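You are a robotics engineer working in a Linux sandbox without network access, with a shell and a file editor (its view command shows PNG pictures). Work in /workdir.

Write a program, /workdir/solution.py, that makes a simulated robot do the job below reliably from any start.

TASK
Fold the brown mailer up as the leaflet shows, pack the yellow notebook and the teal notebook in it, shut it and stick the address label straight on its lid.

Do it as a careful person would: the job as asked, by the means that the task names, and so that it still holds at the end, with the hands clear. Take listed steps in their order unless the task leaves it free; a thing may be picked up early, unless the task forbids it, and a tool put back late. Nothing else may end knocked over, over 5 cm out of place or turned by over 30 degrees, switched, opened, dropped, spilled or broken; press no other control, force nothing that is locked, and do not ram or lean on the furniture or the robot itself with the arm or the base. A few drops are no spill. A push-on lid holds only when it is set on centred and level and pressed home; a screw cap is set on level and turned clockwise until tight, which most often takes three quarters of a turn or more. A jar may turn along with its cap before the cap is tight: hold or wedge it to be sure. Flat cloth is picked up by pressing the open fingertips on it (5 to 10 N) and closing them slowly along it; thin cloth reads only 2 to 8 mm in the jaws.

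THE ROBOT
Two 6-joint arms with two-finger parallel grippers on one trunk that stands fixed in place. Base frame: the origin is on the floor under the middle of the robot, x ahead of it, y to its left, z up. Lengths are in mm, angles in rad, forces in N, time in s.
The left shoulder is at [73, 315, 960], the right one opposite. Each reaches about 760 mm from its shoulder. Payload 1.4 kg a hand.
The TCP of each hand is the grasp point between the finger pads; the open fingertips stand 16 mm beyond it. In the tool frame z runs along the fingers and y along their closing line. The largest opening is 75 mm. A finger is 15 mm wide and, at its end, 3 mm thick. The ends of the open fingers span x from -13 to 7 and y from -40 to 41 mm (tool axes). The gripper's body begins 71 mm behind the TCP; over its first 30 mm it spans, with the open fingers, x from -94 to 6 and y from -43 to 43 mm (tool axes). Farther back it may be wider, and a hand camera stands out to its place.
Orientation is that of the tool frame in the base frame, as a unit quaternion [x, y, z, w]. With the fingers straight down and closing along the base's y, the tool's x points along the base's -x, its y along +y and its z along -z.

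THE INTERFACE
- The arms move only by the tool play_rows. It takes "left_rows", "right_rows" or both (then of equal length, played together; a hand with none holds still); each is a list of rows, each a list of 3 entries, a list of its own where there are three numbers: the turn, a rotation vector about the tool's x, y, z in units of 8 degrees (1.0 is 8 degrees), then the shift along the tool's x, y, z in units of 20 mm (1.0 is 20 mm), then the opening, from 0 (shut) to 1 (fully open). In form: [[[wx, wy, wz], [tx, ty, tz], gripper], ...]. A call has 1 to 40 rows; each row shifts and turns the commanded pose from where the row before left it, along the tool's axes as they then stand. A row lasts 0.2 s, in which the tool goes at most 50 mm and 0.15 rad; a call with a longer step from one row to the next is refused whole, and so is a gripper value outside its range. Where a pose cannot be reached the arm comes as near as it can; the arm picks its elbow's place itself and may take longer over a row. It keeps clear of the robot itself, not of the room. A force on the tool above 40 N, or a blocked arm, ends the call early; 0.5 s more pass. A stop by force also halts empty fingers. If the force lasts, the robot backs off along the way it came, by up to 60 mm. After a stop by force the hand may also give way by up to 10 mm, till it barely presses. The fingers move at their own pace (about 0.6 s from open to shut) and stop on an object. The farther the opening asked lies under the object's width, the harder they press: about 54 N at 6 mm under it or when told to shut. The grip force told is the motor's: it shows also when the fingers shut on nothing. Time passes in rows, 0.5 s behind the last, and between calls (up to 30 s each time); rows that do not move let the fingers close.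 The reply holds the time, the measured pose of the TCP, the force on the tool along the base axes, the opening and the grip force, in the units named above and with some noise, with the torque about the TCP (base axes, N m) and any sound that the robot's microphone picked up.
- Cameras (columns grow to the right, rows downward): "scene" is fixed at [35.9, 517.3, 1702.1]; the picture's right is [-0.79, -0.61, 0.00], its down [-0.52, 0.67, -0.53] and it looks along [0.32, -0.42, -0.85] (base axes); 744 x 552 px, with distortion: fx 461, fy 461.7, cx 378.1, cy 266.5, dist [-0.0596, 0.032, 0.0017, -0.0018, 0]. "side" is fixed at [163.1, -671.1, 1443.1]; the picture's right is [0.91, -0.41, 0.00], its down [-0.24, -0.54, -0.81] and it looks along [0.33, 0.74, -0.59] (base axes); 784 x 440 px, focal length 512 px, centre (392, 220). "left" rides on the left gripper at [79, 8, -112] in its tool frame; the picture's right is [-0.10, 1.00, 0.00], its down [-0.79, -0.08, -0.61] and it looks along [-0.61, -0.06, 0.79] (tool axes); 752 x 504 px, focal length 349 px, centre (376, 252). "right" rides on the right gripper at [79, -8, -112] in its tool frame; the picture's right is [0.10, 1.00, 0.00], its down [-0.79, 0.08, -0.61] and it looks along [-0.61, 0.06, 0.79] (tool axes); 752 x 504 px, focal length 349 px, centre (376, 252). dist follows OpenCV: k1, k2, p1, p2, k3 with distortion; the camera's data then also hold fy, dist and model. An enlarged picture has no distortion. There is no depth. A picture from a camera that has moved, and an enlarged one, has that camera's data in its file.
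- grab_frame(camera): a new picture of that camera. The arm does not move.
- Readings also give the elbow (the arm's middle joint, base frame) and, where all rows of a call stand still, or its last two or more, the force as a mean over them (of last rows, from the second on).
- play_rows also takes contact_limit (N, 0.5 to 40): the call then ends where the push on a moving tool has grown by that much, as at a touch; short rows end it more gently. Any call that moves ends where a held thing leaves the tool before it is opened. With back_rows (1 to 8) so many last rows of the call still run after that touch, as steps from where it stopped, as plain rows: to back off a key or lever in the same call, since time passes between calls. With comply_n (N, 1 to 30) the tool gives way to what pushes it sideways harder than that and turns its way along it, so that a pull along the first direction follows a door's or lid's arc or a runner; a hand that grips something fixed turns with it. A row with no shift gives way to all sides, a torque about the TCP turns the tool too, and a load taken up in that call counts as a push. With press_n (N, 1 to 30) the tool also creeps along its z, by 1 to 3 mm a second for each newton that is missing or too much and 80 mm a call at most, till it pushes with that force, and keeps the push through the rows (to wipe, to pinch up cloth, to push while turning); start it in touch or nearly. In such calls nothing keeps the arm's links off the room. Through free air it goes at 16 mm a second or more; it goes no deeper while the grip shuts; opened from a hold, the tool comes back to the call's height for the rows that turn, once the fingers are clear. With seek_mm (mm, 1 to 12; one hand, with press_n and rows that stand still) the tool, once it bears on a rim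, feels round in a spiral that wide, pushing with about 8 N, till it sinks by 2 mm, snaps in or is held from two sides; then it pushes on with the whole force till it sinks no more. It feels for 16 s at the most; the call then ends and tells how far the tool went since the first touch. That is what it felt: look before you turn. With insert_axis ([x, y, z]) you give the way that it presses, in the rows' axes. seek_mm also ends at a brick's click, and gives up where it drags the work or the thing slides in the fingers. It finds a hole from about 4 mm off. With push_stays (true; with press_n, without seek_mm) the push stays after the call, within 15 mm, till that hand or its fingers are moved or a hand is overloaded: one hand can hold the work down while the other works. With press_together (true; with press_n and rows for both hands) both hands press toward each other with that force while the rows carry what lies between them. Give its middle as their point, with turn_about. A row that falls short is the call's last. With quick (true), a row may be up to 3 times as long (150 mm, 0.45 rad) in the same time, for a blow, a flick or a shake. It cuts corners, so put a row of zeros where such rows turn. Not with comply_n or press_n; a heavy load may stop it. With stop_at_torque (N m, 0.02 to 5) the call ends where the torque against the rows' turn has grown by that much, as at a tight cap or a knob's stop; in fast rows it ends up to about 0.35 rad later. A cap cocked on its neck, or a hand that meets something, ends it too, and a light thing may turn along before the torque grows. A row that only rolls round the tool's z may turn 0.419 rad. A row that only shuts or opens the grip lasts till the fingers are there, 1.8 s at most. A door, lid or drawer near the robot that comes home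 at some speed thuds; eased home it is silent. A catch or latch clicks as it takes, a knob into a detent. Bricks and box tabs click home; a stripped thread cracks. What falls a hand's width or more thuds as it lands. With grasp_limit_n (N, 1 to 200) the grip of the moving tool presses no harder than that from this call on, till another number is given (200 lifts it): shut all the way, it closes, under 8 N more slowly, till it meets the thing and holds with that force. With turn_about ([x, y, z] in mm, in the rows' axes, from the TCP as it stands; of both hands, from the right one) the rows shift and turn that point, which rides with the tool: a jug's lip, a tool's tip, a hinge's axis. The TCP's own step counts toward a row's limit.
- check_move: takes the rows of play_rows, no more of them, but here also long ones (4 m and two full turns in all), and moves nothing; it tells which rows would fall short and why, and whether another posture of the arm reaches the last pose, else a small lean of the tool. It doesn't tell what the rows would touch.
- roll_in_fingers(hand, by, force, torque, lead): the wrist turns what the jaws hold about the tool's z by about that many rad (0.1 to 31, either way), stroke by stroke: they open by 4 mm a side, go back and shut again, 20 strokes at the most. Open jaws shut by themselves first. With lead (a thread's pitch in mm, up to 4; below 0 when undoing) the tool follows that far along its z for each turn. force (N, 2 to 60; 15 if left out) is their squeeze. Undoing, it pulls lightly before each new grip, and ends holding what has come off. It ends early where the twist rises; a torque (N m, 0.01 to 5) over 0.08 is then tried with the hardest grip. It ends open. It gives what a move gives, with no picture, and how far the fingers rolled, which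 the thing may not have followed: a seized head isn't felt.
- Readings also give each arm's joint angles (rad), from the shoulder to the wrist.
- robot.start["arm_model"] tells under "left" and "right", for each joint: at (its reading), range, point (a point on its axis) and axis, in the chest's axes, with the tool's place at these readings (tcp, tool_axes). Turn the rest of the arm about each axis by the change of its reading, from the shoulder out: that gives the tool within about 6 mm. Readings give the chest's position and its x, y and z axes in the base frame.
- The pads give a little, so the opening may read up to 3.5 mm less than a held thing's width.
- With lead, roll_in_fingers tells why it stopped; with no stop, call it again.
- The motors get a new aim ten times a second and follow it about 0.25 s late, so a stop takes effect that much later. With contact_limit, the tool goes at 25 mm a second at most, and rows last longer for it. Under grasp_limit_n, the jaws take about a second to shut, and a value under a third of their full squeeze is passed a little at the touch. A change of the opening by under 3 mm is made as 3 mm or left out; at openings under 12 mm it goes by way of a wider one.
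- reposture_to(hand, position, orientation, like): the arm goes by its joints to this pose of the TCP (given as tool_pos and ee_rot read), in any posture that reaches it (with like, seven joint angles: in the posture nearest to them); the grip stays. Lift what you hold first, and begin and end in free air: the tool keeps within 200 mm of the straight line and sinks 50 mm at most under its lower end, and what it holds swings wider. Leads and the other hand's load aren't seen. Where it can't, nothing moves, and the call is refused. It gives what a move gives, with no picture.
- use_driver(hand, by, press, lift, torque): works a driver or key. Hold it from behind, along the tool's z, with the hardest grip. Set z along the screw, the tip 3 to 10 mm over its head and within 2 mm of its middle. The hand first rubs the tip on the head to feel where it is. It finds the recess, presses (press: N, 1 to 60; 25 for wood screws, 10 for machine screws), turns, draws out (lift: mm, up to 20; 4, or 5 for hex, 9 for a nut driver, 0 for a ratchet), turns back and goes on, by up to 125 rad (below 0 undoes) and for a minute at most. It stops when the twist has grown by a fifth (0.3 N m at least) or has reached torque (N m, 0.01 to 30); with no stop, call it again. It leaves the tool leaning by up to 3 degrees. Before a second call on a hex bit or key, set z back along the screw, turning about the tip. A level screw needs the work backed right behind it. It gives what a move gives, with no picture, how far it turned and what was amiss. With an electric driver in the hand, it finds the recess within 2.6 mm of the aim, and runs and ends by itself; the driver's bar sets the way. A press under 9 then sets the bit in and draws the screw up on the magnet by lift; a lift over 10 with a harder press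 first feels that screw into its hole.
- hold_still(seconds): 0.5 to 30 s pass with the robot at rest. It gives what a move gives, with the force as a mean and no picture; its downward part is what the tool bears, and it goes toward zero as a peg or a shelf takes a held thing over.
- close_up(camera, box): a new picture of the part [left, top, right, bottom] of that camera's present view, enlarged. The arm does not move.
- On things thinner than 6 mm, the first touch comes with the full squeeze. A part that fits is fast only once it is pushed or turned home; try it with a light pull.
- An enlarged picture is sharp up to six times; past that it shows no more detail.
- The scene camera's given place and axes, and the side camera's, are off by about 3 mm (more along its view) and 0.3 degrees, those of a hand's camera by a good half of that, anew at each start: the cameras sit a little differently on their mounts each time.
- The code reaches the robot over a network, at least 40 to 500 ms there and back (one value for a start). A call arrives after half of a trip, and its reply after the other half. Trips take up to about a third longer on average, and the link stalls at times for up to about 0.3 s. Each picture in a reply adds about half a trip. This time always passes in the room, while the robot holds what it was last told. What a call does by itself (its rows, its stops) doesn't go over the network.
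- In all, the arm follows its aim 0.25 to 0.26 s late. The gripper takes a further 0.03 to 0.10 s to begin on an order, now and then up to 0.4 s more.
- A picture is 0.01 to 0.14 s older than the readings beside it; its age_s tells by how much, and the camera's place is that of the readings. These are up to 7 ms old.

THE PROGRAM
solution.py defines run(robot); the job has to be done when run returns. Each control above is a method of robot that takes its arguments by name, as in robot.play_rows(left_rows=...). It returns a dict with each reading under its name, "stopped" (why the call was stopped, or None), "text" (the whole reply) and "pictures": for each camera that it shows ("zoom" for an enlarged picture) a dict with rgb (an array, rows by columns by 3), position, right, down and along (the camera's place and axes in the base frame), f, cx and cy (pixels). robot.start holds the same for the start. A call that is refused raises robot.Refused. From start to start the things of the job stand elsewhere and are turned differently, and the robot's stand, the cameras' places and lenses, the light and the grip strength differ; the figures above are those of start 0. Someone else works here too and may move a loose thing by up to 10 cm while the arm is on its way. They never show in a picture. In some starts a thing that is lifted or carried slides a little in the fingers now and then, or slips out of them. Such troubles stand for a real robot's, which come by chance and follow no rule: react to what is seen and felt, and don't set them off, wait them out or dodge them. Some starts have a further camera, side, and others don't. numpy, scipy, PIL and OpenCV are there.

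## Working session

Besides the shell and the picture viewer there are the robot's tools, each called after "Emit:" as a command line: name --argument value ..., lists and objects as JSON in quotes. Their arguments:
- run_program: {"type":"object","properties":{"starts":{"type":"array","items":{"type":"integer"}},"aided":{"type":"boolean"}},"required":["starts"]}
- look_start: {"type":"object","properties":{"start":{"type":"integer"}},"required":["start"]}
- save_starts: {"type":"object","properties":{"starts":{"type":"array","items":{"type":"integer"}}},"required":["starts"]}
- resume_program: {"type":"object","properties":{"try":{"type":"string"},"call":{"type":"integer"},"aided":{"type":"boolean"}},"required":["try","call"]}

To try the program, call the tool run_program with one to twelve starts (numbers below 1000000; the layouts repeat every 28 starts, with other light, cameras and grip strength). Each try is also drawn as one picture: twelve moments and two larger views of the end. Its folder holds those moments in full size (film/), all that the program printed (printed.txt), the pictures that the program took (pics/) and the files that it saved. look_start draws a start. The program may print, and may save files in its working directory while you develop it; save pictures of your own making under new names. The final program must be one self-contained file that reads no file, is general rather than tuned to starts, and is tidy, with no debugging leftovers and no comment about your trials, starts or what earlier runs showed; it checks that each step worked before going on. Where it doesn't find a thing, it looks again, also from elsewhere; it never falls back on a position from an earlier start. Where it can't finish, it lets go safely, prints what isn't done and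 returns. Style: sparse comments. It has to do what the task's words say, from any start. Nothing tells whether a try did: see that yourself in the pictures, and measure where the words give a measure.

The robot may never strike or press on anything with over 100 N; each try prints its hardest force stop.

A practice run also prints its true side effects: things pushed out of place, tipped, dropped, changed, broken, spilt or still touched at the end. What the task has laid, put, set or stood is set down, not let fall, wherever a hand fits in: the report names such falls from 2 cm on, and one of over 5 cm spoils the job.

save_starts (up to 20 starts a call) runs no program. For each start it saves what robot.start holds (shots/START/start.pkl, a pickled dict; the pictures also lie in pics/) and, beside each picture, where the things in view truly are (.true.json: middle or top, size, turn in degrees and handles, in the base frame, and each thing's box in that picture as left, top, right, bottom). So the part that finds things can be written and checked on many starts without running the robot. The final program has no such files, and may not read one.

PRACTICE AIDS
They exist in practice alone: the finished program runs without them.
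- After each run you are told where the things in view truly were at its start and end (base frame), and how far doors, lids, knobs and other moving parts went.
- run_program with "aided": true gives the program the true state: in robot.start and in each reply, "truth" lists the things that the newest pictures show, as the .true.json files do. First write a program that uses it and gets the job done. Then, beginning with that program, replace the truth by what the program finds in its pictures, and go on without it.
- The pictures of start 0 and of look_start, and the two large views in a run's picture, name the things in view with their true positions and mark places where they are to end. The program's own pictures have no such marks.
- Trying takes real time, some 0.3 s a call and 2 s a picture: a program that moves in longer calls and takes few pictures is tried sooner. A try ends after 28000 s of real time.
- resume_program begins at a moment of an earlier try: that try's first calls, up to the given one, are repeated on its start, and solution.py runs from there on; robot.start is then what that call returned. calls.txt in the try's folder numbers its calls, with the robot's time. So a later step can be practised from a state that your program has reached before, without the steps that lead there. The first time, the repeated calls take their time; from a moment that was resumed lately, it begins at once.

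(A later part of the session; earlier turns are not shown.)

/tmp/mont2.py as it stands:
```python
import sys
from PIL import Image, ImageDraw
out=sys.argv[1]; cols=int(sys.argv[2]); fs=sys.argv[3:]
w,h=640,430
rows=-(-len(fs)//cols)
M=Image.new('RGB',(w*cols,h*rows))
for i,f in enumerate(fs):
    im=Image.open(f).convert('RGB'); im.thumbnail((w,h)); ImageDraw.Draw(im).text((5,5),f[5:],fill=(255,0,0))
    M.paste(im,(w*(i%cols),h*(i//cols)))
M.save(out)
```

View /tmp/b.png

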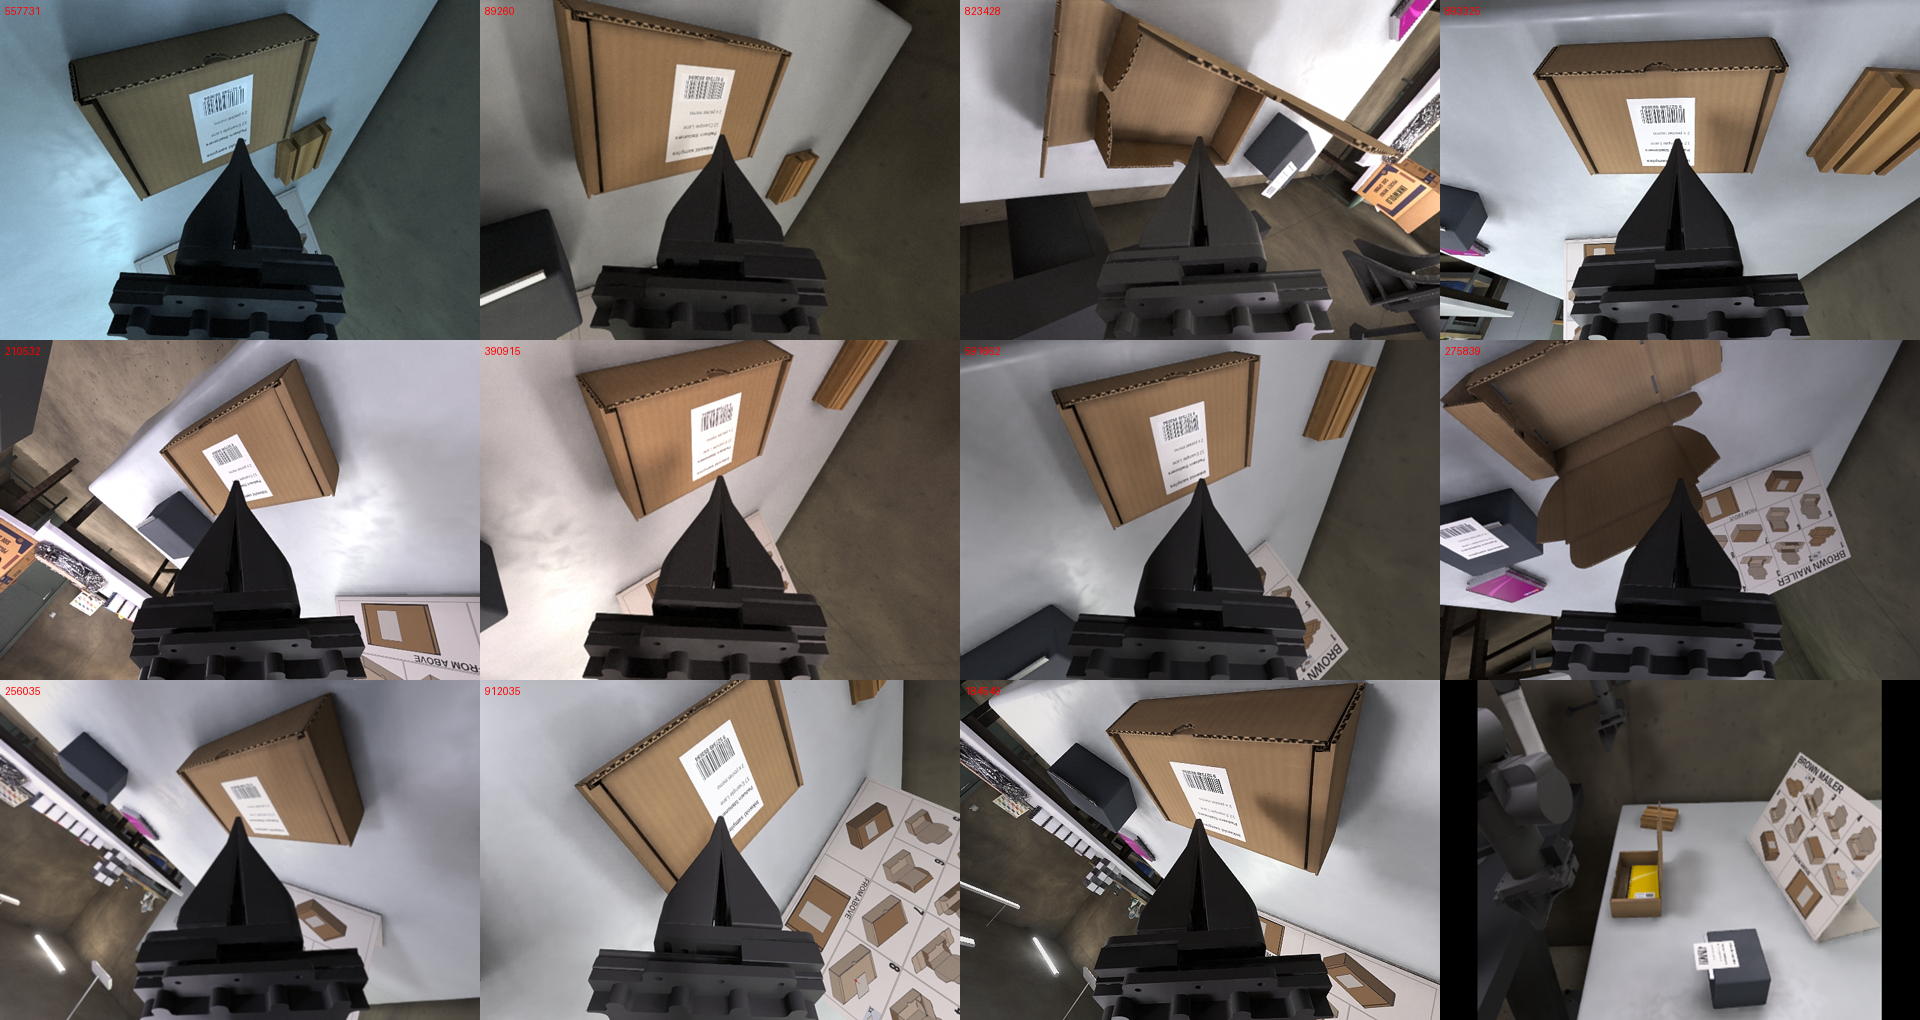

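Emit:
run_program --starts '[477290,727553]' --aided false

```text
start 477290: the program ran to its end; ended at 1592 s after 541 calls; force stops 0; side effects: none; picture: runs/083_start477290/film.png
truly, at the start (base frame, mm): brown mailer middle [470.0, 18.0, 761.0], turned 169.0 degrees; yellow notebook middle [559.0, 251.0, 815.0], turned 0.0 degrees; brown mailer inside top [470.0, 14.0, 763.0], turned 169.0 degrees; teal notebook middle [550.0, 196.0, 815.0], turned 0.0 degrees; address label middle [411.0, -460.0, 835.0], turned -84.0 degrees; brown mailer right lid wing middle [336.0, -134.0, 761.0], turned to 0.0 degrees (shut 90.0, open 0.0); brown mailer right front ear middle [366.0, 124.0, 761.0], turned to -0.0 degrees (shut 90.0, open 0.0); brown mailer right back ear middle [335.0, -44.0, 761.0], turned to 0.0 degrees (shut 90.0, open 0.0); brown mailer right inner wall middle [297.0, 50.0, 761.0], turned to 0.0 degrees (shut 90.0, open 0.0); brown mailer right wall top middle [323.0, 45.0, 761.0], turned to 0.0 degrees (shut 90.0, open 0.0); brown mailer right outer wall middle [350.0, 40.0, 761.0], turned to 0.0 degrees (shut 90.0, open 0.0); brown mailer lid middle [439.0, -151.0, 761.0], turned to -0.0 degrees (shut 90.0, open 0.0); brown mailer back wall middle [454.0, -68.0, 761.0], turned to -0.0 degrees (shut 90.0, open 0.0); brown mailer tuck flap middle [424.0, -231.0, 761.0], turned to -0.0 degrees (shut 90.0, open 0.0); brown mailer front wall middle [486.0, 102.0, 761.0], turned to 0.0 degrees (shut 90.0, open 0.0); brown mailer left lid wing middle [541.0, -173.0, 761.0], turned to 0.0 degrees (shut 90.0, open 0.0)
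truly, at the end (base frame, mm): brown mailer middle [397.0, -88.0, 761.0], turned -92.0 degrees; yellow notebook middle [411.0, -92.0, 774.0], turned -2.0 degrees; brown mailer inside top [401.0, -88.0, 763.0], turned -92.0 degrees; teal notebook middle [411.0, -92.0, 767.0], turned -2.0 degrees; address label middle [402.0, -86.0, 809.0], turned -91.0 degrees; label feeder middle [451.0, -456.0, 797.0], turned -84.0 degrees; brown mailer right wall top middle [395.0, -183.0, 810.0], turned to 82.7 degrees (shut 90.0, open 0.0); brown mailer right front ear middle [359.0, -182.0, 785.0], turned to 89.5 degrees (shut 90.0, open 0.0); brown mailer right outer wall middle [395.0, -186.0, 786.0], turned to 89.5 degrees (shut 90.0, open 0.0); brown mailer right inner wall middle [395.0, -179.0, 787.0], turned to 96.4 degrees (shut 90.0, open 0.0); brown mailer right lid wing middle [393.0, -174.0, 790.0], turned to 91.1 degrees (shut 90.0, open 0.0); brown mailer right back ear middle [429.0, -184.0, 784.0], turned to 89.6 degrees (shut 90.0, open 0.0); brown mailer lid middle [398.0, -88.0, 807.0], turned to 90.8 degrees (shut 90.0, open 0.0); brown mailer front wall middle [335.0, -86.0, 785.0], turned to 89.1 degrees (shut 90.0, open 0.0); brown mailer tuck flap middle [338.0, -86.0, 784.0], turned to 88.7 degrees (shut 90.0, open 0.0); sample holder middle [554.0, 219.0, 776.0], turned -101.0 degrees
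truly, parts that move: brown mailer right lid wing turns from 90 (shut) to 0 (open) degrees: 0 at the start, 0 to 152.9 on the way, 91.1 at the end; brown mailer right front ear turns from 90 (shut) to 0 (open) degrees: -0 at the start, -13.4 to 144.8 on the way, 89.5 at the end; brown mailer right back ear turns from 90 (shut) to 0 (open) degrees: 0 at the start, -14.8 to 144.8 on the way, 89.6 at the end; brown mailer right inner wall turns from 90 (shut) to 0 (open) degrees: 0 at the start, -0.2 to 110.1 on the way, 96.4 at the end; brown mailer right wall top turns from 90 (shut) to 0 (open) degrees: 0 at the start, 0 to 98 on the way, 82.7 at the end; brown mailer right outer wall turns from 90 (shut) to 0 (open) degrees: 0 at the start, -0.1 to 90.6 on the way, 89.5 at the end; brown mailer lid turns from 90 (shut) to 0 (open) degrees: -0 at the start, -7.3 to 90.8 on the way, 90.8 at the end; brown mailer back wall turns from 90 (shut) to 0 (open) degrees: -0 at the start, -0 to 147.2 on the way, 91.4 at the end

start 727553: the program ran to its end; ended at 1420 s after 518 calls; force stops 0; side effects: none; picture: runs/083_start727553/film.png
truly, at the start (base frame, mm): brown mailer middle [531.0, -132.0, 761.0], turned 33.0 degrees; yellow notebook middle [559.0, 272.0, 815.0], turned 180.0 degrees; brown mailer inside top [528.0, -129.0, 763.0], turned 33.0 degrees; teal notebook middle [555.0, 216.0, 815.0], turned 180.0 degrees; address label middle [431.0, -350.0, 835.0], turned -124.0 degrees; brown mailer left inner wall middle [383.0, -229.0, 761.0], turned to 0.0 degrees (shut 90.0, open 0.0); brown mailer left wall top middle [405.0, -214.0, 761.0], turned to 0.0 degrees (shut 90.0, open 0.0); brown mailer left outer wall middle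 [428.0, -199.0, 761.0], turned to 0.0 degrees (shut 90.0, open 0.0); brown mailer left back ear middle [381.0, -128.0, 761.0], turned to 0.0 degrees (shut 90.0, open 0.0); brown mailer tuck flap middle [392.0, 79.0, 761.0], turned to -0.0 degrees (shut 90.0, open 0.0); brown mailer left lid wing middle [348.0, -44.0, 761.0], turned to 0.0 degrees (shut 90.0, open 0.0); brown mailer left front ear middle [475.0, -271.0, 761.0], turned to -0.0 degrees (shut 90.0, open 0.0); label feeder middle [464.0, -372.0, 797.0], turned -124.0 degrees; brown mailer lid middle [437.0, 11.0, 761.0], turned to -0.0 degrees (shut 90.0, open 0.0); brown mailer back wall middle [483.0, -60.0, 761.0], turned to -0.0 degrees (shut 90.0, open 0.0); brown mailer front wall middle [578.0, -204.0, 761.0], turned to 0.0 degrees (shut 90.0, open 0.0)
truly, at the end (base frame, mm): brown mailer middle [408.0, -59.0, 761.0], turned -91.0 degrees; yellow notebook middle [421.0, -58.0, 774.0], turned -1.0 degrees; brown mailer inside top [412.0, -59.0, 763.0], turned -91.0 degrees; teal notebook middle [421.0, -58.0, 767.0], turned -1.0 degrees; address label middle [411.0, -58.0, 809.0], turned -91.0 degrees; label feeder middle [464.0, -372.0, 797.0], turned -124.0 degrees; brown mailer right wall top middle [406.0, -155.0, 810.0], turned to 82.0 degrees (shut 90.0, open 0.0); brown mailer right front ear middle [370.0, -154.0, 785.0], turned to 89.5 degrees (shut 90.0, open 0.0); brown mailer right outer wall middle [406.0, -158.0, 786.0], turned to 89.5 degrees (shut 90.0, open 0.0); brown mailer right inner wall middle [406.0, -151.0, 787.0], turned to 97.0 degrees (shut 90.0, open 0.0); brown mailer right lid wing middle [404.0, -146.0, 790.0], turned to 92.5 degrees (shut 90.0, open 0.0); brown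 mailer right back ear middle [440.0, -155.0, 784.0], turned to 89.6 degrees (shut 90.0, open 0.0); sample holder middle [557.0, 244.0, 776.0], turned -94.0 degrees; brown mailer front wall middle [345.0, -58.0, 785.0], turned to 89.1 degrees (shut 90.0, open 0.0); brown mailer lid middle [408.0, -59.0, 807.0], turned to 90.8 degrees (shut 90.0, open 0.0); brown mailer tuck flap middle [348.0, -58.0, 784.0], turned to 88.7 degrees (shut 90.0, open 0.0)
truly, parts that move: brown mailer left inner wall turns from 90 (shut) to 0 (open) degrees: 0 at the start, -0.1 to 109.1 on the way, 96.4 at the end; brown mailer left wall top turns from 90 (shut) to 0 (open) degrees: 0 at the start, 0 to 99.1 on the way, 82.6 at the end; brown mailer left outer wall turns from 90 (shut) to 0 (open) degrees: 0 at the start, -0.1 to 90.6 on the way, 89.5 at the end; brown mailer left back ear turns from 90 (shut) to 0 (open) degrees: 0 at the start, -27.9 to 147.3 on the way, 89.6 at the end; brown mailer tuck flap turns from 90 (shut) to 0 (open) degrees: -0 at the start, -0.6 to 141.6 on the way, 88.7 at the end; brown mailer left lid wing turns from 90 (shut) to 0 (open) degrees: 0 at the start, -0.3 to 155.2 on the way, 91.1 at the end; brown mailer left front ear turns from 90 (shut) to 0 (open) degrees: -0 at the start, -24.4 to 152.1 on the way, 89.5 at the end; brown mailer lid turns from 90 (shut) to 0 (open) degrees: -0 at the start, -2.4 to 90.8 on the way, 90.8 at the end
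```

```bash
cd /workdir; cmp solution.py old/ctx21/tidy4.py && echo same; python /tmp/mont2.py /tmp/a.png 2 $(for s in 477290 727553; do ls runs/083_start$s/pics/*_left.png runs/083_start$s/pics/*_right.png | sort | tail -1; done)
```

```text
same
```

View /tmp/a.png

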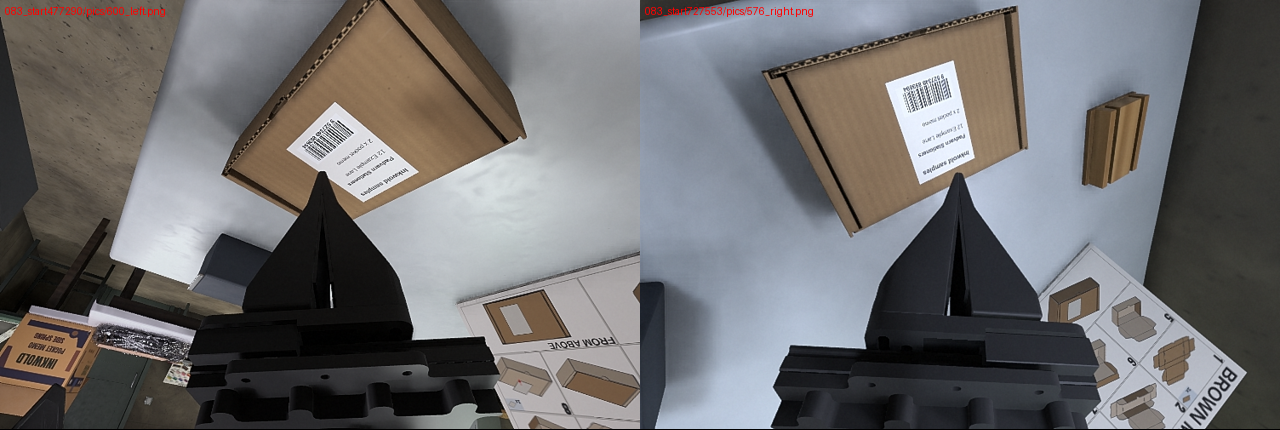

